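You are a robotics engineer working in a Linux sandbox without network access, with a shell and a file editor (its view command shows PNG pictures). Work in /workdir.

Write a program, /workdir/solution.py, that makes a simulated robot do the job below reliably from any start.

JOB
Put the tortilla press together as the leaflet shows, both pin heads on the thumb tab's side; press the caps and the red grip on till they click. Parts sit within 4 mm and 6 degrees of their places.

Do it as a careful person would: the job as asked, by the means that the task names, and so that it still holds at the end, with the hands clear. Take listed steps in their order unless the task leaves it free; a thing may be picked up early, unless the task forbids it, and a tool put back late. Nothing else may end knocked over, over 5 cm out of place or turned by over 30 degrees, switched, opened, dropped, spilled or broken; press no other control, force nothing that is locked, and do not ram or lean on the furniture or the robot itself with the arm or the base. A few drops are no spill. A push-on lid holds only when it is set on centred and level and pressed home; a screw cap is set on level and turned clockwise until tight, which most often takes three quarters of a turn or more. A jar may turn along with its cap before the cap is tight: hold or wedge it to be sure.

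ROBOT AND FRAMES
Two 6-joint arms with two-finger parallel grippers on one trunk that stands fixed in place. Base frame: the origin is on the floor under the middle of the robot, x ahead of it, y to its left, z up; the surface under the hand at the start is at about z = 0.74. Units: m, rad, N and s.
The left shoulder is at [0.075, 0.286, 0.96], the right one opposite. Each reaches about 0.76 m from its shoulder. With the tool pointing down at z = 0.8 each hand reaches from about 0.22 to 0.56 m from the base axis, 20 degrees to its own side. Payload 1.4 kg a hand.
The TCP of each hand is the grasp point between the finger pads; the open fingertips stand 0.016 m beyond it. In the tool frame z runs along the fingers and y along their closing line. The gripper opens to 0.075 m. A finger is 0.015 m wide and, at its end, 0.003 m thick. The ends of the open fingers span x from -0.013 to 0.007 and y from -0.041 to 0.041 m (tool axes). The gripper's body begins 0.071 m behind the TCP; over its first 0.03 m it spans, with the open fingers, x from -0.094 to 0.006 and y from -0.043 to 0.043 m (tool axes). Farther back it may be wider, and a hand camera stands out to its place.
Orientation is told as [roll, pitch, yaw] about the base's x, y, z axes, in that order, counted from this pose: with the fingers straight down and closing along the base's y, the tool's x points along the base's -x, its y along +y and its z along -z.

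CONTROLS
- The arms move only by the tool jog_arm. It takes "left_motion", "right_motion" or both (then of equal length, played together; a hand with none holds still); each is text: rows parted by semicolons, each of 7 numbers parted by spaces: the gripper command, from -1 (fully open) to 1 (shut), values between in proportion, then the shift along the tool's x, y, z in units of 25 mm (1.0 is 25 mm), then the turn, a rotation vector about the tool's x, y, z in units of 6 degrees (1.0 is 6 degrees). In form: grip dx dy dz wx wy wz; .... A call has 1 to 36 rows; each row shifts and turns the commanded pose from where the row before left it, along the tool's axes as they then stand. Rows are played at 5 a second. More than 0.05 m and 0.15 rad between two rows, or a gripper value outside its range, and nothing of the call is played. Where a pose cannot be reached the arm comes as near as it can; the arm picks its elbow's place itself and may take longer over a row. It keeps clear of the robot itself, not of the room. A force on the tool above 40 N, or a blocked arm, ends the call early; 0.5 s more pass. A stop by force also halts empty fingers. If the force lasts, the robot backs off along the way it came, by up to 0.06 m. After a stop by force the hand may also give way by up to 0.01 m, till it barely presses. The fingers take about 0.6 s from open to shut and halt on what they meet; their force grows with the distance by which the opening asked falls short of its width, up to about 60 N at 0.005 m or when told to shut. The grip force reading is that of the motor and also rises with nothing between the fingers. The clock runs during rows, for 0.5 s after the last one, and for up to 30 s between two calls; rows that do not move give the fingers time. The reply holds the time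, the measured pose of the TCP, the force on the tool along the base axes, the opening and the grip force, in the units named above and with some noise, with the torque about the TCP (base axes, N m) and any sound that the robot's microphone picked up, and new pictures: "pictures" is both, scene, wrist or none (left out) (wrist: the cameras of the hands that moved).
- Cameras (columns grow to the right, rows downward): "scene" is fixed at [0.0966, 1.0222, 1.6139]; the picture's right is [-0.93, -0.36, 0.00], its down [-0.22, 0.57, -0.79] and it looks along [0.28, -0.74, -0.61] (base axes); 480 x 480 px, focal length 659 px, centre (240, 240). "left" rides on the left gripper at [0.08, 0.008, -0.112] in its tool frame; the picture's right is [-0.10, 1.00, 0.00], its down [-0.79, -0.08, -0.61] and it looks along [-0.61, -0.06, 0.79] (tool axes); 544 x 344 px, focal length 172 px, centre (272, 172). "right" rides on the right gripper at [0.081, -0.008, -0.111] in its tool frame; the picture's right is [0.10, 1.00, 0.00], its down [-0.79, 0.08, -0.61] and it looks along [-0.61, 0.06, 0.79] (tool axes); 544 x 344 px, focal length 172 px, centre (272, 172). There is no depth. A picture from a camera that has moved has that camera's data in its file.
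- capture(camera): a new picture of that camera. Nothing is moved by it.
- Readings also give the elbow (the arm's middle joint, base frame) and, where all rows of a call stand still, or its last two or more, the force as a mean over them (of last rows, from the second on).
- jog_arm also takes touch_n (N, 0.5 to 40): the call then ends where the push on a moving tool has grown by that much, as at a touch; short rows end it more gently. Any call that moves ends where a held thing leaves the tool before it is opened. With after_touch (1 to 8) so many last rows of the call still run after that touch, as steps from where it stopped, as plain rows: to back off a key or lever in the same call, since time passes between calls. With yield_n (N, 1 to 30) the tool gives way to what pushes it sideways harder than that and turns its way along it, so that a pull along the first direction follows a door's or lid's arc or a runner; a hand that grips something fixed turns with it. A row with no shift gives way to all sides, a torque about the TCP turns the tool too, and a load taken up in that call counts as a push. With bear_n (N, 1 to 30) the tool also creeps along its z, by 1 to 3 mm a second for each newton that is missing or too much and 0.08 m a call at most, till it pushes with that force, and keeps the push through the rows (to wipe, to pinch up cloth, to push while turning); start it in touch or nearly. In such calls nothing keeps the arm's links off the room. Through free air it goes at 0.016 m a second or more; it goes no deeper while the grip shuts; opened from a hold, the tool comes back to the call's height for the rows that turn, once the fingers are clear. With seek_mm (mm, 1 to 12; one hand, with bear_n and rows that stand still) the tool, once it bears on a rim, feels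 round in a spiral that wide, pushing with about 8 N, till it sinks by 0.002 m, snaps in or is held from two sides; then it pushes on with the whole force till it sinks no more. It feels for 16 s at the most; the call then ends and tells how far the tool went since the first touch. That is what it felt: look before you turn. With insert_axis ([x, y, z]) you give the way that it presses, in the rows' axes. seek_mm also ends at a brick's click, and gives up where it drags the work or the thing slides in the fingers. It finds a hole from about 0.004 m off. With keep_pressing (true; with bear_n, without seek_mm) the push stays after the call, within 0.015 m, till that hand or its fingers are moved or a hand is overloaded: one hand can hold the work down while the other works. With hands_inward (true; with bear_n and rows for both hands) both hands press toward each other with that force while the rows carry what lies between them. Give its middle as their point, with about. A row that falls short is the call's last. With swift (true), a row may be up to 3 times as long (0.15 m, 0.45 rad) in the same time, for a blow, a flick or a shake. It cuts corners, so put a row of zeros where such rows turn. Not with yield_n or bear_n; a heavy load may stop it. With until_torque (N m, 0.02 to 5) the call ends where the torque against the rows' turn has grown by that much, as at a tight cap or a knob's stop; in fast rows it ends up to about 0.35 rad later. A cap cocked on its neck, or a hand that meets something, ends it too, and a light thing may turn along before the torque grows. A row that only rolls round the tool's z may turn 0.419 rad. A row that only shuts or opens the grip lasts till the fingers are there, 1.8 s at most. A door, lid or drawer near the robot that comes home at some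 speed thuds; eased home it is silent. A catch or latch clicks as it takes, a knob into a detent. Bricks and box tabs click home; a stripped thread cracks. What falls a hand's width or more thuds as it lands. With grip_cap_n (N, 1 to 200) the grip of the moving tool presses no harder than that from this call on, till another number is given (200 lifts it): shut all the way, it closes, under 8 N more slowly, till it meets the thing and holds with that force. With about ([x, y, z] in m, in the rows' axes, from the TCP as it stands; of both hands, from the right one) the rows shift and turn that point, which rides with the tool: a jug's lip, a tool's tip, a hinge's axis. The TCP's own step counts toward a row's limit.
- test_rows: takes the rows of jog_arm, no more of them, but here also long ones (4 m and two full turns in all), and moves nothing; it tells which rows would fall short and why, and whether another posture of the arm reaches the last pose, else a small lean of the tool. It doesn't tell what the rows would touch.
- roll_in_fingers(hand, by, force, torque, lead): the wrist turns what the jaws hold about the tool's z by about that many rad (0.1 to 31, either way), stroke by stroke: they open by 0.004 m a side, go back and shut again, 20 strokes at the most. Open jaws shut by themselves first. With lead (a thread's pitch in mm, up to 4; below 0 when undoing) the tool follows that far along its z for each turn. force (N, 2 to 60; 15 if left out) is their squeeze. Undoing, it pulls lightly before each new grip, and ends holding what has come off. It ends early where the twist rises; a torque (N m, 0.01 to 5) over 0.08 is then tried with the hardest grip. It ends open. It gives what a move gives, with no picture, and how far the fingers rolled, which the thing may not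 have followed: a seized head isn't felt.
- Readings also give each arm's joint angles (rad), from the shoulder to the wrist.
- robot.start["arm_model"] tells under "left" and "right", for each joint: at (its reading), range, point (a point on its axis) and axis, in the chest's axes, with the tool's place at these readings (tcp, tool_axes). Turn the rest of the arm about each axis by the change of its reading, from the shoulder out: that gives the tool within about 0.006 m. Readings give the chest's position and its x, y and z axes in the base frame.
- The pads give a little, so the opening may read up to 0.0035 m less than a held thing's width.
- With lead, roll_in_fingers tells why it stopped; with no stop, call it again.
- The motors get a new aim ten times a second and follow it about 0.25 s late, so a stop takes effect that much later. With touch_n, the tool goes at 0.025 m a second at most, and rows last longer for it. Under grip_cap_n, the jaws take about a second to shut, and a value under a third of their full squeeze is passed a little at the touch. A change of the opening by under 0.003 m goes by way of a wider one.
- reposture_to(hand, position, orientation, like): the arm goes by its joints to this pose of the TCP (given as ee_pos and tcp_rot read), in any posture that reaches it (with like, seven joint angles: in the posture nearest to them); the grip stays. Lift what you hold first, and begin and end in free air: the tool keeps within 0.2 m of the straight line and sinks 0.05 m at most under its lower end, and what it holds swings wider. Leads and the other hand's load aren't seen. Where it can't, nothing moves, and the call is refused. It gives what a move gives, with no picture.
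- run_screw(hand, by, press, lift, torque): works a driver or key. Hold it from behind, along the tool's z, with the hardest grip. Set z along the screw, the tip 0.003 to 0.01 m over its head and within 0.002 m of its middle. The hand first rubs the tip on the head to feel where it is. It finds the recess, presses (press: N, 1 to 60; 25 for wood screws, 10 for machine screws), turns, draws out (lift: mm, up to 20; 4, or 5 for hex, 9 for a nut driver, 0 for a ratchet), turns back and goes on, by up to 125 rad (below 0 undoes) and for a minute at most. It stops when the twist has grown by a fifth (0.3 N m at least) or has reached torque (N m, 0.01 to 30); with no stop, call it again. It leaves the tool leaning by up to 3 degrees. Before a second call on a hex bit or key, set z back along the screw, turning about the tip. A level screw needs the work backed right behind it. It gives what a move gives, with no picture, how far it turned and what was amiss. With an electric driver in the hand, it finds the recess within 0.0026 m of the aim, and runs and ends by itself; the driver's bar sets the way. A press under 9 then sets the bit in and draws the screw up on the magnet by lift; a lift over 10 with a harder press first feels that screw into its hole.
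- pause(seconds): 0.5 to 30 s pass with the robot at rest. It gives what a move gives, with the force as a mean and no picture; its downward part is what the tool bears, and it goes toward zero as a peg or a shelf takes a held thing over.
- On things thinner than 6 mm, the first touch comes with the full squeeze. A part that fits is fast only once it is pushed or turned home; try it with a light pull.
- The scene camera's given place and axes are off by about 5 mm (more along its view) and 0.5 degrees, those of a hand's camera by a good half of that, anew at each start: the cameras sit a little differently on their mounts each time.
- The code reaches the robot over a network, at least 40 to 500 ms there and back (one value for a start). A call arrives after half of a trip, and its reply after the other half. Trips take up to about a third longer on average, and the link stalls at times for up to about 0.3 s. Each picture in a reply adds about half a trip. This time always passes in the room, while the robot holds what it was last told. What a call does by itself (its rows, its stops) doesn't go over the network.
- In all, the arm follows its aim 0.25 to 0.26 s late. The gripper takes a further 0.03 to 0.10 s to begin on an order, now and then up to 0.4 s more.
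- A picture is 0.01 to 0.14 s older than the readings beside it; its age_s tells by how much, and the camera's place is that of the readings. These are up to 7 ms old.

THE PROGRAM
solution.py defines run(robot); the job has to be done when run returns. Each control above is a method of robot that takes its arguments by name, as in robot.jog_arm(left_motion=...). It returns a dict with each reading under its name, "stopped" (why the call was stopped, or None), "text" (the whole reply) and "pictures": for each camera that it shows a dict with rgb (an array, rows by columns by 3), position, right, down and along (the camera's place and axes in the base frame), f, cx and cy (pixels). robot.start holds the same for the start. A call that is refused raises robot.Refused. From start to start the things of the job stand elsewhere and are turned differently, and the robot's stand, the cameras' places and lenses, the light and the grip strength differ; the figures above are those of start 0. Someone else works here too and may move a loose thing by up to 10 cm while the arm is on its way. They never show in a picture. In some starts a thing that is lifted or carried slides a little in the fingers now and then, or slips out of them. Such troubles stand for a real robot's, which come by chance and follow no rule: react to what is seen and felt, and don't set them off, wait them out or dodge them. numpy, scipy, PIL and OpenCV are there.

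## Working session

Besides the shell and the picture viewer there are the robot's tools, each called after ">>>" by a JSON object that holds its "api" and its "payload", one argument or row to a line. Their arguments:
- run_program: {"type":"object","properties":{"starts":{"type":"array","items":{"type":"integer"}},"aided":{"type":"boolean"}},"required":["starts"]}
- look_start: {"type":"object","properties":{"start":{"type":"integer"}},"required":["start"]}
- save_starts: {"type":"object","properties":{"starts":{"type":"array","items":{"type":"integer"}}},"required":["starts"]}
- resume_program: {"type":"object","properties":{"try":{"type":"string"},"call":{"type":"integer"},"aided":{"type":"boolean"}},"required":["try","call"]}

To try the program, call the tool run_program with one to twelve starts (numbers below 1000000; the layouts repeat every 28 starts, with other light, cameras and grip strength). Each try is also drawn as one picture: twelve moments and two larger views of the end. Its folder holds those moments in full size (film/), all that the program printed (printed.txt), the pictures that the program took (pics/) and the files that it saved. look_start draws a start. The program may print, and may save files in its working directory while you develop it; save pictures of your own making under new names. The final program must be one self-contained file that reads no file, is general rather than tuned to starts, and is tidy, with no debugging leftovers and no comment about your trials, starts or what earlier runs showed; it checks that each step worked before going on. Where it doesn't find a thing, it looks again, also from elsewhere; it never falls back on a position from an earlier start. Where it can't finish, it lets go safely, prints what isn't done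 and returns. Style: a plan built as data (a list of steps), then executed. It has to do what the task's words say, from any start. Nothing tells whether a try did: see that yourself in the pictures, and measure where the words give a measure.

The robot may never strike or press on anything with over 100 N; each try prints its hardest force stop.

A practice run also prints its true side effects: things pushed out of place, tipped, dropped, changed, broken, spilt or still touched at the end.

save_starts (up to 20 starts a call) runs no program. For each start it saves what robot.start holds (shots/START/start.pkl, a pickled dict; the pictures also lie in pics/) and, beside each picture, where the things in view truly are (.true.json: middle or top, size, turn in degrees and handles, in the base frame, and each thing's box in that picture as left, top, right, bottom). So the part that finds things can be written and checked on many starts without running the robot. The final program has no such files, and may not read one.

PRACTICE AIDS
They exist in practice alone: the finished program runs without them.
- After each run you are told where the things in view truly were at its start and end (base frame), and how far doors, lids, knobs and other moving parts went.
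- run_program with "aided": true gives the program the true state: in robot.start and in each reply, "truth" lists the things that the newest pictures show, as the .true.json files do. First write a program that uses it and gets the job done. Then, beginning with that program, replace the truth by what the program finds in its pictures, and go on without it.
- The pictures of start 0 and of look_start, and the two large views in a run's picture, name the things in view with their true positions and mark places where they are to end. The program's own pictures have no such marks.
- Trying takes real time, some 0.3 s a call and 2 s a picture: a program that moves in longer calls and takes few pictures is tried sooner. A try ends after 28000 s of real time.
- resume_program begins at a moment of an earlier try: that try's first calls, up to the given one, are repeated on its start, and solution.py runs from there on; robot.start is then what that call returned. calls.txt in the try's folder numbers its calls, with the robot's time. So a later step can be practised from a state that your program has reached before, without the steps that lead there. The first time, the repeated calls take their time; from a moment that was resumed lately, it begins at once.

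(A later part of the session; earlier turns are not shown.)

```bash
cd /workdir && sed -n 961,1400p solution.py
```

```text
                arm.aim = arm.q + arm.lead * arm.PLAY
            for holder, hold in self.held.items():
                if self.arms[holder].gap < hold.gap - 4 * MM:
                    raise Slipped(holder, hold.name)
            if "meet the other arm" in reply["text"]:
                raise Crowded(hand)
            if cut_short:
                raise Trouble(f"the {hand} hand was held back on its way")

    def ease(self, hand, aim, shares=(0.5, 0.85, 1, 1)):
        start = self.arms[hand].aim
        self.play(hand, [start + (aim - start) * share for share in shares])

    def line(self, hand, start, goal, q, step):
        """Joint angles along a straight way between two true poses, beginning near q."""
        way, path = twist_of(inv(start) @ goal), []
        count = int(max(norm(way[:3]) / (step * MM), norm(way[3:]) / min(0.09, 6 * step * MM))) + 1
        for k in range(count):
            q = self.reach(hand, between(start, goal, (k + 1) / count), q)
            path.append(q)
        return path

    def glide(self, hand, goal, step=12, push=0.0):
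        """A straight move to a true pose, by `step` mm a row."""
        arm = self.arms[hand]
        path = self.line(hand, self.world.pose(hand), goal, arm.q, step)
        self.play(hand, arm.aims_along(path + path[-1:], push))

    def drawn_in(self, hand, T, most):
        """A pose, and then the same pose nearer and nearer to the hand's shoulder, by up to so many m."""
        inward = (self.arms[hand].points[0] - T[:3, 3]) * [1, 1, 0]
        return [shift(*way * inward / norm(inward)) @ T for way in np.arange(0, most, 0.008)]

    def above(self, hand, T):
        """The pose over this one at the safe height, drawn towards the shoulder where the arm would be too straight."""
        rises = np.arange(self.SAFE_HEIGHT - T[2, 3], 0, -0.02)
        tops = (top for rise in rises for top in self.drawn_in(hand, shift(z=rise) @ T, 0.6 * rise))
        return next((top for top in tops if self.can_stand(hand, top, 50)), T)

    def rise(self, hand):
        """Lifts a hand to the safe height, where an aim that is in doubt is set anew."""
        self.glide(hand, self.above(hand, self.world.pose(hand)))
        if not self.arms[hand].aim_known:
            self.reposture(hand, self.world.pose(hand))

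    def travel(self, hand, goal):
        """A long move: straight up, across by the joints, straight down."""
        arm, here, step = self.arms[hand], self.world.pose(hand), 18 if hand in self.held else 26
        first, last = self.above(hand, here), self.above(hand, goal)
        path, end = self.line(hand, here, first, arm.q, step), self.reach(hand, last)
        start = path[-1]
        floor = min(arm.forward(q)[0][2, 3] for q in (start, end))
        count = int(max(norm(last[:3, 3] - first[:3, 3]) / (step * MM), np.abs(end - start).max() / 0.09)) + 1
        for k in range(1, count + 1):
            q = start + (end - start) * k / count
            T = arm.forward(q)[0]
            raised = arm.inverse(shift(z=max(0, floor - T[2, 3])) @ T, q)
            path.append(q if raised is None else raised)
        path += self.line(hand, last, goal, end, 15)
        self.play(hand, arm.aims_along(path + path[-1:]))

    def miss(self, hand, goal, point=(0, 0, 0)):
        """How far (mm) a point of the tool is from where it should be; a degree counts as 0.7 mm."""
        T = self.world.pose(hand)
        return norm(np.r_[apply(T, point) - apply(goal, point), 0.04 * turn_of(T[:3, :3] @ goal[:3, :3].T)]) / MM

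    def trim(self, hand, goal, tolerance, point=(0, 0, 0), nudges=7):
        """Nudges the hand until it rests at a pose."""
        arm = self.arms[hand]
        for k in range(nudges):
            if self.miss(hand, goal, point) < tolerance * (1 + 0.1 * k):
                break
            before = arm.q
            self.ease(hand, arm.aims_along([before + 0.9 * (self.reach(hand, goal, before) - before)], share=0.7)[0])
            arm.lead = arm.lead * np.where(np.abs(arm.q - before) < 0.0015, 0.8, 1)

    def steer(self, hand, goal, look, tolerance, point=(0, 0, 0), step=8, rounds=3):
        """Moves and looks in turn until the hand is seen at goal(); gives the miss that is left (mm)."""
        if self.miss(hand, goal()) > 6:
            self.glide(hand, goal(), step)
            look()
        for k in range(rounds):
            if self.miss(hand, goal(), point) < tolerance * (1 + 0.2 * k):
                break
            self.trim(hand, goal(), 0.8 * tolerance, point)
            look()
        if self.miss(hand, goal(), point) > 12:
            self.arms[hand].aim_known = False
            raise Trouble(f"the {hand} hand does not get where it is sent")
        return self.miss(hand, goal(), point)

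    def way_on(self, hand, line, point):
        """How many mm a point of the tool is from the end of line(way)."""
        a, b = apply(line(0), point), apply(line(1), point)
        return (apply(self.world.pose(hand), point) - a) @ (b - a) / MM ** 2

    def shove(self, hand, goal, force, point, bias=0.0):
        """Aims at a pose near by, past the joints' friction and with a force to spare."""
        arm = self.arms[hand]
        q = self.reach(hand, goal, arm.q)
        arm.lead = ((q - arm.q) / 0.002).clip(-1, 1)
        self.ease(hand, q + arm.lead * arm.PLAY + bias + arm.give(force, point), (0.3, 0.6, 0.85, 1, 1))

    def enter(self, hand, line, point, mouth, look):
        """Steers the hand along line(way) past a bore's mouth, which is met where `mouth` mm are left.

        On a rim it stops steering and pushes, so that the chamfer can lead. If that fails, it draws back
        and tries a spot beside it.
        """
        arm, axis = self.arms[hand], (line(0) - line(1))[:3, 3] / MM
        for spot in range(5):
            aside = shift(*turn(axis * 2.4 * (spot - 1)) @ UP * 0.8 * np.sqrt(spot) * MM)
            bias, stalls = np.zeros(6), 0
            if spot:
                self.glide(hand, aside @ line(mouth + 7), step=3)
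                look()
            for k in range(24):
                way = self.way_on(hand, line, point)
                if way < mouth - 4:
                    return
                on_rim = way < mouth + 2.5
                if stalls > 6:
                    break
                if on_rim and stalls > 2:
                    bias = 0.6 * bias
                elif k:
                    bias = (bias + 0.6 * (self.reach(hand, aside @ line(way), arm.q) - arm.q)).clip(-arm.PLAY, arm.PLAY)
                self.shove(hand, aside @ line(way - 2.5), 0.55 * stalls * axis, point, bias)
                if k % 2:
                    look()
                if way - self.way_on(hand, line, point) < 0.6:
                    stalls += 1
                elif not on_rim:
                    stalls = 0

    def feed(self, hand, line, point, end, look):
        """Pushes the hand along line(way) till `end` mm are left, harder and with a wiggle where it sticks."""
        axis, force, stalls = (line(0) - line(1))[:3, 3] / MM, 0.0, 0
        for k in range(60):
            way = self.way_on(hand, line, point)
            if way < end + 0.5 or stalls > (10 if way > end + 2.5 else 1):
                break
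            step = min(8, way - end + 0.5)
            self.shove(hand, line(way - step), force * (axis + 0.5 * (stalls > 1) * turn(axis * 2.4 * stalls) @ UP), point)
            if k % 2 or force > 3:
                look()
            if way - self.way_on(hand, line, point) < 0.25 * step:
                stalls, force = stalls + 1, min(force + 1.2, 7)
            else:
                stalls, force = 0, 0.7 * force
        look()

    def lean(self, hand, force, point):
        """Makes the hand push harder by a force (in the room's axes) at a point of the tool."""
        arm = self.arms[hand]
        self.ease(hand, arm.aim + arm.give(force, point), (0.25, 0.5, 0.75, 1, 1))

    def relax(self, *hands):
        """Takes all push off hands where they stand; two that push against each other yield by turns."""
        for share in (1 / 3, 1 / 2, 1) if len(hands) > 1 else (1,):
            for hand in hands:
                arm = self.arms[hand]
                self.ease(hand, arm.aim + share * (arm.q - arm.aim), (0.2, 0.4, 0.6, 0.8, 1, 1))
        for hand in hands:
            arm = self.arms[hand]
            arm.aim, arm.lead, arm.weight = arm.aim if arm.aim_known else arm.q, np.zeros(6), 0.0

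    def open_to(self, hand, gap):
        """Sets the fingers' opening (mm); zero shuts them."""
        arm = self.arms[hand]
        arm.grip = 1 - 2 * gap / 75
        self.play(hand, [arm.aim] * 4)


# ---------------------------------------------------------------- the press

THINGS = {"base": "base", "lid": "lid", "lever": "lever", "far pin": "pin", "near pin": "pin",
          "far cap": "cap", "near cap": "cap", "grip": "grip"}

# How each kind of part rests over the table: as it is laid out, and after a fall.
LAID_OUT = {"base": mm(), "lid": mm(z=15.5), "lever": mm(z=27), "pin": mm(z=16.7), "cap": mm(z=17), "grip": mm(z=19)}
FALLEN = {kind: [mm(z=z) @ LAID_OUT[kind] for z in (-4, 16)] for kind in ("pin", "cap", "grip")}
FALLEN["lid"] = [mm(z=z) for z in (8, 28, 48)]
FALLEN["lever"] = [mm(z=z) for z in (14, 27, 50)] + [mm(z=z) @ degrees(y=4) @ degrees(x=roll) for z in (25, 55) for roll in (-90, 90)]

# Where each part ends, in the base's frame.
PLACES = {"lid": mm(0.3, 0, 20.1), "lever": mm(PIVOT[0], 0, PIVOT[1]),
          "grip": mm(PIVOT[0] + 140.2, 0, PIVOT[1] - 0.4) @ degrees(z=-90) @ degrees(y=20)}
for end, (hole_x, hole_z) in (("far", HINGE), ("near", PIVOT)):
    PLACES[end + " pin"], PLACES[end + " cap"] = mm(hole_x, -EAR_OUT - 12, hole_z), mm(hole_x, EAR_OUT + 2.3, hole_z)

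# How a small part goes on: the sense along its y, its leading point, and how far (mm) before its place it meets.
Way = namedtuple("Way", "sense point depth")
WAYS = {"pin": Way(1, (0, 87 * MM, 0), 75), "cap": Way(-1, (0, 0, 0), 9), "grip": Way(-1, (0, 0, 0), 54.2)}

# A knuckle: the middle of its underside and its hole (in the part's frame), how deep it lies in the fork, at
# which x it comes down (the lid's has to clear a stop), and from where the right hand watches.
Knuckle = namedtuple("Knuckle", "foot hole depth x view")
KNUCKLES = {"lid": Knuckle(mm(97, 0, 0), mm(97.2, 0, 9.9), 24.6, -2, tool_at(140, -140, 80, 0, -20, 0)),
            "lever": Knuckle(mm(0, 0, -11), mm(), 25.8, 0, tool_at(85, -121, 72, 15, 0, 32))}

Misfit = namedtuple("Misfit", "x y z roll pitch yaw")  # mm and degrees
Place = namedtuple("Place", "pose spread parent")

# From where the left hand watches a part that the right hand puts on.
VIEWS = {"far pin": tool_at(72, 68, 85, 2, -50, 0), "near pin": tool_at(50, -53, 101, 0, -55, -90),
         "grip": tool_at(140, 90, 85, 0, -45, -90)}

# A grasp: the hand, its poses on the level part and the angles by which it may lean round a round part (the
# first in reach are taken), the opening before and with the part (mm), and the part's weight (N).
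Grasp = namedtuple("Grasp", "hand poses leans opening width weight")
GRASPS = {
    "base": Grasp("left", [tool_at(-97, 0, 64, 0, pitch, 0) for pitch in (-8, -14, -22, -30)], [0], 75, 61.5, 0),
    "base's low fork": Grasp("left", [tool_at(98, 0, 38, 0, -10, 0)], [0], 75, 61.5, 0),
    "base's lever": Grasp("left", [tool_at(-32, 0, 66, 0, pitch, 0) for pitch in (-12, -25)], [0], 36, 15, 0),
    "lid": Grasp("left", [tool_at(8, 0, 27, 0, pitch, 0) for pitch in (-15, -20, -25, -5, -32)], [0], 36, 15.5, 5.5),
    "lever": Grasp("left", [tool_at(65, 0, 9.5, 0, pitch, 0) for pitch in (-12, -18, -2, -23)], [0], 36, 15, 1.7),
    "pin": Grasp("right", [tool_at(0, 27, 0, 0, -25, 90) @ mm(z=-10)], [0, 8, 16, 24], 26, 7, 0),
    "cap": Grasp("right", [tool_at(0, 7.5, 0, 0, pitch, 0) @ mm(z=pitch / 16 - 8.8) for pitch in (-20, -28, -36, -44)], [0], 32, 15, 0),
    "cap's sides": Grasp("left", [tool_at(0, 19, 12.5, 0, -33, -90)], [0], 32, 17, 0),
    "grip": Grasp("right", [tool_at(0, 10, 0, 0, -20, 90) @ mm(z=-12.4)], [10, 14, 17, 20, 24, 28, 33], 31, 21, 0),
}

FINGERTIPS = np.array([0, 0, 16 * MM])
ON_PIN_HEAD = tool_at(0, -17, 6, 0, -42, 90)
BAR_AXIS = mm(z=-2.45)  # in the lever's frame
HAND_OVER = mm(25, 45, 36.4)  # between two ribs of the lid, where a cap cannot roll away
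WORK_X, WORK_Y = 0.345, 0.055  # with the base here, and no farther to a side, both hands reach every hole
PARKED = {hand: tool_at(300, 430 * SIDE[hand], 930, 0, -15, 0) for hand in HANDS}
LOOKOUTS = [(460, 220), (440, 60), (300, 150), (420, 380), (290, 350)]  # x, and y to the hand's side

ON_TABLE = spread_of(4, 4, 0.2, 0.05, 0.05, 2)
ON_BOARD = spread_of(3, 3, 0.4, 0.2, 0.2, 4)
ON_LID = spread_of(3, 3, 0.3, 0.1, 0, 4)
ANYHOW = spread_of(3, 3, 5, 3, 3, 4)
TUMBLED = spread_of(3, 3, 8, 7, 7, 4)
IN_FINGERS = spread_of(1.5, 0, 1.5, 0, 2.5, 0)  # in the tool's axes
ACROSS_FINGERS = spread_of(0, 0.5, 0, 0.25, 0, 0.25)
IN_FORK = spread_of(1.5, 0.8, 0.5, 0.4, 0.4, 1.2)
ON_AXIS = spread_of(0.3, 1.5, 0.3, 0.4, 0, 0.4)


def other(hand):
    return HANDS[hand == "left"]


def short_of(name, way):
    """A small part's pose in the base's frame, so many mm before its place."""
    return PLACES[name] @ mm(y=-WAYS[THINGS[name]].sense * way)


class Job(Rig):
    """The steps of the job. Each one begins from whatever state an earlier attempt has left."""

    def __init__(self, robot):
        super().__init__(robot, THINGS)
        self.done, self.berth = set(), 0
        self.ways_out, self.last_places, self.taken_from = {}, {}, {}

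    # ---- what is known

    def on_base(self, T):
        return self.world.pose("base") @ T

    def holder(self, name):
        return next((hand for hand, hold in self.held.items() if hold.name == name), None)

    def is_on_base(self, name):
        return self.world.frames[name].known and self.world.frames[name].parent == "base"

    def side_up(self, name):
        """1 or -1 where a part lies, or was taken up, with its left or its right side on top; else 0."""
        hand = self.holder(name)
        return round((-0.7 if hand else 0.7) * self.world.pose(name, hand)[2, 1]) if name in KNUCKLES else 0

    def is_on_lid(self, name):
        """Whether a cap lies where one hand leaves it for the other."""
        return THINGS[name] == "cap" and norm(self.world.pose(name, "base")[:3, 3] - HAND_OVER[:3, 3]) < 0.04

    def holds_cap_by_sides(self, hand):
        """Held so, a cap may tilt in the fingers without that showing."""
        return hand == "left" and THINGS[self.held[hand].name] == "cap"

    def carrying(self, name, T):
        """The pose of the hand that holds a part at a pose in the base's frame."""
        return self.on_base(T) @ inv(self.world.pose(name, self.holder(name)))

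    def way_left(self, name):
        """How many mm a small part still has to go."""
        return -WAYS[THINGS[name]].sense * (inv(PLACES[name]) @ self.world.pose(name, "base"))[1, 3] / MM

    def misfit(self, name):
        """How a knuckle's hole lies off its place in the fork."""
        hole = KNUCKLES[name].hole
        return Misfit(*twist_of(inv(PLACES[name] @ hole) @ self.world.pose(name, "base") @ hole) / np.repeat([MM, DEG], 3))

    def hole_in_hand(self, name):
        return (self.world.pose(name, "left") @ KNUCKLES[name].hole)[:3, 3]

    def base_astray(self):
        """How far (mm) the base is from where both hands reach all of it; a degree counts as 2.6 mm."""
        T = self.world.pose("base")
        return norm([T[0, 3] - WORK_X, max(0, abs(T[1, 3]) - WORK_Y), 0.15 * heading(T)]) / MM

    def check_base(self):
        if self.base_astray() > 45:
            self.done.discard("base")
            raise Trouble("the base has been moved")

    # ---- finding

    def forget(self, name):
        frame = self.world.frames[name]
        self.last_places[name] = Place(self.world.pose(name), frame.freedom, frame.parent)
        frame.known = False

    def picture_from_above(self, hand):
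        picture = self.picture(hand)
        if self.arms[hand].gap > 0.07:
            self.calibrate(picture)
        self.world.fit([picture], THINGS)
        return picture

    def find_laid_out(self, picture, name, turn_by):
        scope = Scope(np.eye(4), np.inf, turn_by * DEG)
        self.world.find(picture, name, [LAID_OUT[THINGS[name]]], scope, ON_TABLE if name == "base" else ON_BOARD)

    def search(self, picture, name):
        """Looks for a part where it lay last, then as it is laid out, then as it may have fallen."""
        world, kind, last = self.world, THINGS[name], self.last_places.get(name)
        if last and (last.parent == "base" or last.parent is None and name not in KNUCKLES):
            world.confirm(picture, name, *last)
        if not world.knows(name) and (kind == "base" or not last):
            self.find_laid_out(picture, name, 84)
        if not world.knows(name) and kind != "base":
            way, spread = (0.2, TUMBLED) if name in KNUCKLES and last else (np.inf, ANYHOW)
            scope = Scope(last.pose if last else np.eye(4), way, np.pi if kind == "pin" else 84 * DEG)
            world.find(picture, name, FALLEN[kind], scope, spread)

    def locate(self, name):
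        """Looks for a part whose place is not known, from one lookout after the other."""
        if self.world.knows(name):
            return
        near = self.last_places[name].pose if name in self.last_places else mm(520, 200 * SIDE[GRASPS[THINGS[name]].hand])
        near = apply(near, self.world.frames[name].shape.middle) / MM
        lookouts = [(hand, tool_at(x, y * SIDE[hand], 960, 0, -10, 0)) for x, y in LOOKOUTS for hand in HANDS]
        lookouts += [(hand, tool_at(max(290, near[0] - 30), near[1] + y, 915, 0, -10, 0)) for y in (50, -50) for hand in HANDS
                     if SIDE[hand] * (near[1] + y) > -50]
        lookouts.sort(key=lambda item: norm(item[1][:2, 3] - near[:2] * MM + [0.03, 0]) + (item[0] in self.held))
        for hand, lookout in lookouts:
            if self.can_stand(hand, lookout, 45):
                self.park(other(hand))
                self.travel(hand, lookout)
                if hand not in self.held:
                    self.open_to(hand, 75)
                self.search(self.picture_from_above(hand), name)
                if self.world.knows(name):
                    self.park(hand)
                    return
        self.last_places.pop(name, None)
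        raise Trouble(f"the {name} is not to be found")

    def survey(self):
        """Finds the parts as they are laid out. The pin that lies nearer goes first, as it is in the way."""
        world, (x, y) = self.world, LOOKOUTS[0]
        for hand in sorted(HANDS, key=lambda hand: -SIDE[hand] * world.pose(hand)[1, 3]):
            self.reposture(hand, tool_at(x, y * SIDE[hand], 960, 0, -10, 0))
        for hand in HANDS:
            picture = self.picture_from_above(hand)
            for name, kind in THINGS.items():
                if not world.knows(name) and (name == "base" or GRASPS[kind].hand == hand):
                    self.find_laid_out(picture, name, 30)
        if world.knows("near pin") and world.middle("near pin")[0] < world.middle("far pin")[0]:
            world.frames["near pin"], world.frames["far pin"] = world.frames["far pin"], world.frames["near pin"]

    # ---- taking and leaving

    def park(self, hand):
        if self.miss(hand, PARKED[hand]) > 60:
            self.travel(hand, PARKED[hand])
            if hand not in self.held:
                self.reposture(hand, PARKED[hand])

    def watch_from(self, hand, view, *names):
        """Brings a hand that has nothing else to do to where its camera sees the work on the base."""
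        views = self.drawn_in(hand, self.on_base(mm(y=SIDE[hand] * self.berth) @ view), 0.07)
        self.open_to(hand, 0)
        self.travel(hand, next((T for T in views if self.can_stand(hand, T, 50)), views[0]))
        self.look([hand], "base", *names)
        self.check_base()

    def grasp(self, name, grasp):
        """Shuts the fingers on a part where it lies."""
        hand, world = grasp.hand, self.world
        self.locate(name)
        for bend, hold, lean in product((55, 42), grasp.poses, [degrees(y=-angle) for angle in grasp.leans]):
            if all(self.can_stand(hand, mm(z=z) @ world.pose(name) @ lean @ hold, bend) for z in (0, 70)):
                break
        else:
            self.forget(name)
            raise Trouble(f"the {name} is out of reach")

        def target(height):
            return lambda: mm(z=height) @ world.pose(name) @ lean @ hold

        def look():
            self.look([hand], *([name, "base"] if self.is_on_lid(name) else [name]))

        self.travel(hand, target(70)())
        self.open_to(hand, grasp.opening)
        world.loosen(name, world.frames[name].freedom)
        look()
        self.steer(hand, target(35 if name == "base" else 24), look, 3.5, rounds=2)
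        if self.steer(hand, target(0), look, 3 if name == "base" else 1.7, step=6, rounds=2) > 6:
            raise Trouble(f"the fingers do not get round the {name}")
        before = world.pose(hand)
        self.open_to(hand, 0)
        before = between(before, world.pose(hand), 0.5)
        if abs(self.arms[hand].gap / MM - grasp.width) > 3.5:
            self.open_to(hand, grasp.opening)
            raise Trouble(f"the {name} is not between the fingers")
        if not self.is_on_base(name):
            self.taken_from.setdefault(name, world.pose(name) @ lean)
        # The flat fingers centre the part and turn it into their plane; within that plane it stays as it lay.
        in_hand = twist(twist_of(inv(before) @ target(0)()) * [1, 0, 1, 0, 1, 0]) @ inv(hold)
        at_pads = adjoint(inv(in_hand) @ mm(z=10))
        at_pads[4] *= THINGS[name] not in WAYS
        world.put(name, world.pose(hand) @ in_hand, at_pads @ IN_FINGERS, hand)
        world.loosen(name, at_pads @ ACROSS_FINGERS)
        self.held[hand] = Hold(name, self.arms[hand].gap, in_hand)
        self.relax(hand)

    def bear(self, hand, weight):
        """Lets a relaxed hand take up so much (N) of the weight of what it holds."""
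        arm = self.arms[hand]
        arm.weight, arm.weight_point = weight, apply(inv(self.world.pose(hand)), self.world.middle(self.held[hand].name))
        self.lean(hand, weight * UP, arm.weight_point)

    def pick(self, name, grasp):
        """Takes a part up, unless it is in that hand already."""
```

```bash
cd /workdir && sed -n 1401,1839p solution.py
```

```text
        hand, world = grasp.hand, self.world
        if self.holder(name) == hand:
            return
        self.grasp(name, grasp)
        if grasp.weight:
            self.bear(hand, grasp.weight)
        self.glide(hand, mm(z=60) @ world.pose(hand), step=8)
        world.loosen(name, 0.6 * world.frames[name].freedom)
        self.look([hand], name)

    def release(self, name, T, spread, parent=None):
        """Lets go of a part, which is taken to lie at this pose from then on."""
        hand = self.holder(name)
        self.relax(hand)
        gap = self.held.pop(hand).gap
        self.world.put(name, T, spread, parent)
        self.open_to(hand, min(75, max(34, gap / MM + 19)))

    def place_to_leave(self, name):
        """Where a held part was first taken from; one that lay on its side goes there half way upright."""
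        hand, place = self.holder(name), self.taken_from[name]
        if not self.side_up(name):
            return place
        places = [levelled(place) @ mm(x, y, 14) @ degrees(x=45 * self.side_up(name)) for x in (0, -20, -40) for y in (0, 120)]
        return next((T for T in places if self.can_stand(hand, T @ inv(self.world.pose(name, hand)), 50)), places[-1])

    def put_back(self, hand):
        """Lays down what a hand holds; the base stays where it stands."""
        world, name = self.world, self.held[hand].name
        if name == "base":
            T = world.pose(name)
            self.release(name, shift(z=TABLE - T[2, 3]) @ levelled(T), ON_TABLE)
            world.loosen(name, 1.5 * ON_TABLE)
            world.loosen(hand, World.HAND_SPREAD)
        else:
            place, spread = (self.on_base(HAND_OVER), ON_LID) if self.holds_cap_by_sides(hand) else (self.place_to_leave(name), ANYHOW)
            self.park(other(hand))
            goal = place @ inv(world.pose(name, hand))
            self.travel(hand, mm(z=30) @ goal)
            self.glide(hand, mm(z=-2) @ goal, step=4)
            self.trim(hand, mm(z=-2) @ goal, 3, nudges=3)
            self.release(name, levelled(place), spread)
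            self.ways_out[hand] = -0.04 * goal[:3, 2]
            if name in KNUCKLES:
                self.forget(name)
        self.withdraw(hand)

    def withdraw(self, hand):
        """Takes a hand back along the way that it came in, and up."""
        if hand in self.ways_out:
            out = shift(*self.ways_out.pop(hand)) @ self.world.pose(hand)
            for push in (2, 7):
                if self.miss(hand, out) > 10:
                    self.glide(hand, out, step=6, push=push)
        self.rise(hand)

    def bring(self, name, T, look, tolerance, point=(0, 0, 0), **options):
        """Steers a held part to a pose in the base's frame, minding this point of it most."""
        hand = self.holder(name)
        return self.steer(hand, lambda: self.carrying(name, T), look, tolerance,
                          apply(self.world.pose(name, hand), point), **options)

    def feed_part(self, name, end, enough, hands):
        """Lines a held small part up before its hole or shaft, and slides it on till `end` mm are left."""
        hand, way, world = self.holder(name), WAYS[THINGS[name]], self.world

        def look():
            self.look(hands, name, "base")

        def look_in_touch():
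            world.loosen(name, 0.15 * world.frames[name].freedom)
            world.loosen("base", 0.1 * ON_TABLE)
            look()

        def line(left):
            return self.carrying(name, short_of(name, left))

        world.loosen(name, 0.6 * world.frames[name].freedom)
        look()
        self.bring(name, short_of(name, way.depth + 11), look, 1.8, way.point, step=6, rounds=2)
        self.ways_out[hand] = (self.on_base(short_of(name, way.depth + 18)) - self.on_base(short_of(name, end)))[:3, 3]
        point = apply(world.pose(name, hand), way.point)
        self.enter(hand, line, point, way.depth, look_in_touch)
        if self.way_left(name) < way.depth - 3:
            self.feed(hand, line, point, end, look_in_touch)
        if self.way_left(name) > enough:
            raise Stuck(name, self.way_left(name))

    def press_on(self, name, hands, against=None):
        """Slides a cap or the grip on and presses ever harder till it clicks; the other hand may press back as hard.

        Where no click is heard, a light pull tells whether the part is fast.
        """
        hand, clicks = self.holder(name), self.clicks
        axis = self.on_base(PLACES[name])[:3, 1] * WAYS[THINGS[name]].sense
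        self.feed_part(name, 2.5, 6 if against else 10, hands)
        for _ in range(12):
            if self.clicks > clicks or max(arm.stretch() for arm in self.arms.values()) > 85:
                break
            if against:
                self.lean(against, -1.5 * axis, FINGERTIPS)
            self.lean(hand, 1.5 * axis, self.world.pose(name, hand)[:3, 3])
        self.relax(*HANDS if against else [hand])
        if self.clicks == clicks:
            self.glide(hand, shift(*-0.01 * axis) @ self.world.pose(hand), step=3, push=2)
            self.world.loosen("base", ON_TABLE)
            self.look(hands, name, "base")
            if self.way_left(name) > 1.5:
                raise Trouble(f"the {name} does not click")
        self.release(name, self.on_base(PLACES[name]), ON_AXIS, "base")

    def check_place(self, name, hands):
        self.look(hands, name, "base")
        if self.way_left(name) > 3:
            raise Stuck(name, self.way_left(name))

    # ---- the steps

    def handle_of_base(self):
        """The tall fork, unless a pin is in it or it stands so near that the beam hides it from a hand's camera."""
        if self.is_on_base("near pin"):
            return GRASPS["base's lever"]
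        too_near = self.world.pose("base")[0, 3] < WORK_X - 0.02
        return GRASPS["base's low fork" if too_near and not self.is_on_base("far pin") else "base"]

    def drag(self, name, goal):
        """Slides the base towards a goal with the hand on its side, as far as that hand may go."""
        world, start = self.world, self.world.pose(name)
        hand = "left" if start[1, 3] > 0 else "right"
        if hand in self.held:
            self.put_back(hand)
        self.park(other(hand))
        self.grasp(name, self.handle_of_base()._replace(hand=hand))
        self.look([hand], name)
        ends = [between(start, goal, share) @ inv(world.pose(name, hand)) for share in np.arange(1, 0, -0.1)]
        end = next((T for T in ends if self.can_stand(hand, T, 40)), ends[-1])
        for _ in range(4):
            self.glide(hand, end, step=10, push=10)
            if self.miss(hand, end, world.pose(name, hand)[:3, 3]) < 10:
                break
        self.put_back(hand)
        self.look([hand], name)

    def draw_base(self, name):
        """Brings the base to where both hands reach all of it, but not right up to a board."""
        self.locate(name)
        y = self.taken_from.get(name, self.world.pose(name))[1, 3]
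        goal = shift(WORK_X, np.clip(np.clip(0, y - 0.04, y + 0.04), -WORK_Y, WORK_Y), TABLE)
        for _ in range(4):
            if self.base_astray() < 30:
                return
            self.drag(name, goal)
        raise Trouble("the base has not come along")

    def set_upright(self, name):
        """Takes up a lever that lies on its side, and lays it down so that it falls on its underside."""
        across = BAR_AXIS @ degrees(x=-90 * self.side_up(name)) @ inv(BAR_AXIS)
        self.pick(name, GRASPS[name]._replace(poses=[across @ T for T in GRASPS[name].poses]))
        self.put_back("left")
        self.locate(name)
        if self.side_up(name):
            raise Trouble(f"the {name} stays on its side")

    def enter_fork(self, name):
        """Brings the knuckle of the lid or the lever down between the cheeks of its fork."""
        knuckle, world = KNUCKLES[name], self.world

        def place(x, y, z, roll=0):
            return PLACES[name] @ knuckle.foot @ mm(x, y, knuckle.depth + z) @ degrees(x=roll) @ inv(knuckle.foot)

        def look():
            self.look(HANDS, name, "base")

        def glide(T):
            self.glide("left", self.carrying(name, T), step=3)
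            look()

        self.travel("left", self.carrying(name, place(12, 0, 42)))
        world.loosen(name, 0.6 * world.frames[name].freedom)
        look()
        self.check_base()
        self.bring(name, place(10, -3, 34, -5), look, 4.5, rounds=1)
        # The knuckle has under a millimetre to spare: rolled, one corner enters first and slides to the fork's cheek.
        self.bring(name, place(2, -5, 12, -10), look, 1.7, knuckle.hole[:3, 3], step=6)
        glide(place(1, -5, -2.6, -10))
        glide(place(0.5, 2, -3.6, -10))
        if self.misfit(name).y < 0.8:
            self.trim("left", self.carrying(name, place(0.5, 2.5, -4.5, -10)), 1.5, self.hole_in_hand(name), nudges=3)
        glide(place(0, 2, -13))
        if self.misfit(name).z > knuckle.depth - 6:
            raise Trouble(f"the {name}'s knuckle rests on the fork")

    def line_up(self, name):
        """Lowers a knuckle in its fork till the part rests, and slides it till the holes are in line."""
        knuckle, world = KNUCKLES[name], self.world

        def look():
            world.catch_up()
            world.assume((adjoint(inv(knuckle.hole)) @ world.relative_sway(name, "base"))[1], self.misfit(name).y * MM, 0.6 * MM)
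            self.look(HANDS, name, "base")
            return self.misfit(name)

        def place(x, y, z, roll=0.0, pitch=0.0):
            return self.carrying(name, PLACES[name] @ knuckle.hole @ mm(x, y, z) @ degrees(roll, pitch) @ inv(knuckle.hole))

        off, point = self.misfit(name), self.hole_in_hand(name)
        for _ in range(3):
            if off.z < 3:
                break
            if off.x > knuckle.x + 2:
                self.trim("left", place(knuckle.x, 0, max(off.z, 9)), 1.2, point)
            self.glide("left", place(knuckle.x, 0, -3), step=2.5)
            off = look()
        self.relax("left")
        self.bear("left", 0.7 * GRASPS[name].weight)
        for k in range(8):
            off = look()
            if off.z > 3 or abs(off.x) < 0.6 + 0.05 * k and abs(off.yaw) < 0.5 + 0.05 * k:
                break
            self.trim("left", place(0, off.y, off.z, off.roll, off.pitch), 0.4, point, nudges=3)

    def seat(self, name):
        """Lays the lid or the lever down with its knuckle in its fork and the holes in line."""
        knuckle, world, grasp = KNUCKLES[name], self.world, GRASPS[name]
        self.locate(name)
        if self.side_up(name):
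            self.set_upright(name)
        if self.is_on_base(name) and self.misfit(name).z < 3 and abs(self.misfit(name).y) < 4:
            self.grasp(name, grasp)
        else:
            self.pick(name, grasp)
        self.watch_from("right", knuckle.view)
        if norm(self.misfit(name)[:3]) > 12:
            self.enter_fork(name)
        self.line_up(name)
        self.release(name, world.pose(name), IN_FORK, "base")
        self.withdraw("left")
        self.look(HANDS, name, "base")
        off = self.misfit(name)
        if abs(off.x) > 1.8 or abs(off.z) > 2.5 or abs(off.yaw) > 1.2:
            raise Trouble(f"the {name}'s hole is not in line with the fork's")

    def push_pin(self, pin, in_sight):
        """Pushes a pin home with the right hand's fingertips, which stay on its head."""
        world = self.world

        def line(way):
            return self.on_base(short_of(pin, way)) @ ON_PIN_HEAD

        def look():
            self.look(HANDS, *[pin] * in_sight, "base")

        def look_in_touch():
            ahead = (inv(line(0)) @ world.pose("right"))[:3, 3] @ ON_PIN_HEAD[1, :3] / MM
            world.put(pin, self.on_base(short_of(pin, max(0, min(self.way_left(pin), -ahead)))), ON_AXIS, "base")
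            world.loosen("base", 0.2 * ON_TABLE)
            look()

        self.ways_out["right"] = -0.02 * self.on_base(PLACES[pin])[:3, 1]
        self.steer("right", lambda: line(self.way_left(pin) + 6), look, 1.6, FINGERTIPS, rounds=2)
        self.feed("right", line, FINGERTIPS, -0.5, look_in_touch)
        if self.way_left(pin) > 2.5:
            raise Stuck(pin, self.way_left(pin))

    def face_pin(self, pin):
        """Brings the right hand's nearly shut fingers behind a pin's head."""
        self.open_to("right", 4)
        self.travel("right", mm(z=30) @ self.on_base(short_of(pin, self.way_left(pin) + 25)) @ ON_PIN_HEAD)
        self.world.loosen(pin, ON_AXIS)
        self.look(["right"], pin, "base")
        self.glide("right", self.on_base(short_of(pin, self.way_left(pin) + 10)) @ ON_PIN_HEAD, step=8)
        self.look(["right"], "base")

    def fit_pin(self, pin, hinged):
        """Slides a pin half way in by its shaft, then pushes it home by its head."""
        self.locate(pin)
        if not self.is_on_base(pin):
            self.pick(pin, GRASPS["pin"])
        self.watch_from("left", VIEWS[pin], hinged)
        if self.holder(pin):
            self.travel("right", self.carrying(pin, mm(z=20) @ short_of(pin, 92)))
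            try:
                self.feed_part(pin, 37, 54, HANDS)
            except Stuck as stuck:
                if stuck.way < WAYS["pin"].depth - 5:  # through the fork's cheek, but not into the knuckle
                    self.done.discard(hinged)
                raise
            self.release(pin, self.on_base(short_of(pin, self.way_left(pin))), ON_AXIS, "base")
            self.ways_out.pop("right")
            self.glide("right", self.on_base(short_of(pin, self.way_left(pin) + 14)) @ ON_PIN_HEAD, step=8)
            self.look(HANDS, pin, "base")
            self.open_to("right", 4)
        else:
            self.face_pin(pin)
        self.push_pin(pin, in_sight=True)
        self.relax("right")
        self.withdraw("right")

    def hand_over(self, cap):
        """The right hand lays a cap on the lid, where the left hand reaches it."""
        def look():
            self.look(["right"], cap, "base")

        def place(z):
            return mm(z=z) @ HAND_OVER @ degrees(x=5)

        self.park("left")
        self.pick(cap, GRASPS["cap"])
        self.travel("right", self.carrying(cap, place(50)))
        look()
        self.check_base()
        self.bring(cap, place(12), look, 2.5, rounds=2)
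        self.bring(cap, place(-0.5), look, 3, step=3, rounds=1)
        T = self.world.pose(cap, "base")
        self.release(cap, self.on_base(levelled(shift(z=HAND_OVER[2, 3] - T[2, 3]) @ T)), ON_LID)
        self.withdraw("right")
        look()

    def fit_cap(self, cap, pin):
        """The left hand presses a cap on while the right hand backs the pin's head."""
        self.locate(cap)
        if not self.is_on_base(cap):
            if self.holder(cap) != "left":
                if self.holder(cap) or not self.is_on_lid(cap):
                    self.hand_over(cap)
                self.park("right")
                self.pick(cap, GRASPS["cap's sides"])
            self.travel("left", self.carrying(cap, mm(z=20) @ short_of(cap, 38)))
            self.look(["left"], cap, "base")
            self.check_base()
            self.face_pin(pin)
            self.push_pin(pin, in_sight=False)
            self.lean("right", 2 * self.on_base(PLACES[pin])[:3, 1], FINGERTIPS)
            self.press_on(cap, ["left"], against="right")
            for hand in HANDS:
                self.withdraw(hand)
        self.check_place(cap, ["left"])

    def fit_grip(self, grip):
        """Pushes the red grip on to the lever's round end."""
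        self.locate(grip)
        if not self.is_on_base(grip):
            self.park("left")
            self.pick(grip, GRASPS[grip])
            self.watch_from("left", VIEWS[grip], "lever")
            self.travel("right", self.carrying(grip, mm(z=25) @ short_of(grip, 72)))
            self.press_on(grip, HANDS)
            self.ways_out.pop("right")
            self.withdraw("right")
        self.check_place(grip, HANDS)

    def clear_hands(self):
        for hand in HANDS:
            self.park(hand)

    # ---- when something went wrong

    def free_hands(self):
        """Brings both hands out into free air."""
        if self.holder("base"):
            self.put_back(self.holder("base"))
        self.relax(*self.ways_out)
        for hand in HANDS:
            self.withdraw(hand)

    def recover(self, trouble, start_anew):
        """Frees the hands, puts back what has to be taken anew, and looks for what was lost from sight."""
        if isinstance(trouble, Slipped):
            gap, spot = self.held.pop(trouble.hand).gap, self.world.middle(trouble.name)
            for name in KNUCKLES:  # a falling part may have knocked these over
                if self.world.knows(name) and name not in self.done and norm(self.world.middle(name) - spot) < 0.2:
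                    self.forget(name)
            self.forget(trouble.name)
            self.open_to(trouble.hand, gap / MM)
            self.relax(trouble.hand)
        if isinstance(trouble, NotSeen) and not self.holder(trouble.name):
            self.forget(trouble.name)
        if isinstance(trouble, Crowded):
            hand, self.berth = other(trouble.hand), self.berth + 12
            self.glide(hand, mm(y=30 * SIDE[hand]) @ self.world.pose(hand))
        self.free_hands()
        if isinstance(trouble, Crowded):
            self.park(other(trouble.hand))
        for hand in list(self.held):
            if start_anew or isinstance(trouble, Askew) or self.holds_cap_by_sides(hand):
                self.put_back(hand)
        for name in THINGS:
            if name in self.done and not self.world.frames[name].known:
                self.locate(name)
                if not self.is_on_base(name):
                    self.done.discard(name)

    def give_up(self, trouble):
        self.done.clear()
        self.recover(trouble, start_anew=True)
        self.clear_hands()


Step = namedtuple("Step", "name title action parts")
PLAN = [
    Step("survey", "find the parts", Job.survey, []),
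    Step("base", "draw the base within reach", Job.draw_base, ["base"]),
    Step("lid", "lay the lid into the low fork", Job.seat, ["lid"]),
    Step("far pin", "push the far pin through from the thumb tab's side", Job.fit_pin, ["far pin", "lid"]),
    Step("far cap", "press the far cap on", Job.fit_cap, ["far cap", "far pin"]),
    Step("lever", "lay the lever into the tall fork", Job.seat, ["lever"]),
    Step("near pin", "push the near pin through from the thumb tab's side", Job.fit_pin, ["near pin", "lever"]),
    Step("near cap", "press the near cap on", Job.fit_cap, ["near cap", "near pin"]),
    Step("grip", "press the red grip on", Job.fit_grip, ["grip"]),
    Step("clear", "take the hands clear", Job.clear_hands, []),
]
ATTEMPTS = 8


def steps_left(job):
    return [step for step in PLAN if step.name not in job.done]


def run(robot):
    job, step, trouble, failures = Job(robot), PLAN[0], None, Counter()
    while steps_left(job) and failures[step.name] < ATTEMPTS:
        try:
            if trouble:
                job.recover(trouble, start_anew=failures[step.name] % 3 == 0)
            step, trouble = steps_left(job)[0], None
            step.action(job, *step.parts)
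            job.done.add(step.name)
        except (Trouble, robot.Refused) as error:
            trouble = error
            failures[step.name] += 1
            print(f"{step.title}: {trouble}")
    if not steps_left(job):
        print("The press is put together.")
        return
    print("Not done: " + "; ".join(step.title for step in steps_left(job)))
    try:
        job.give_up(trouble)
    except (Trouble, robot.Refused) as error:
        print(f"The hands are not clear: {error}")
```

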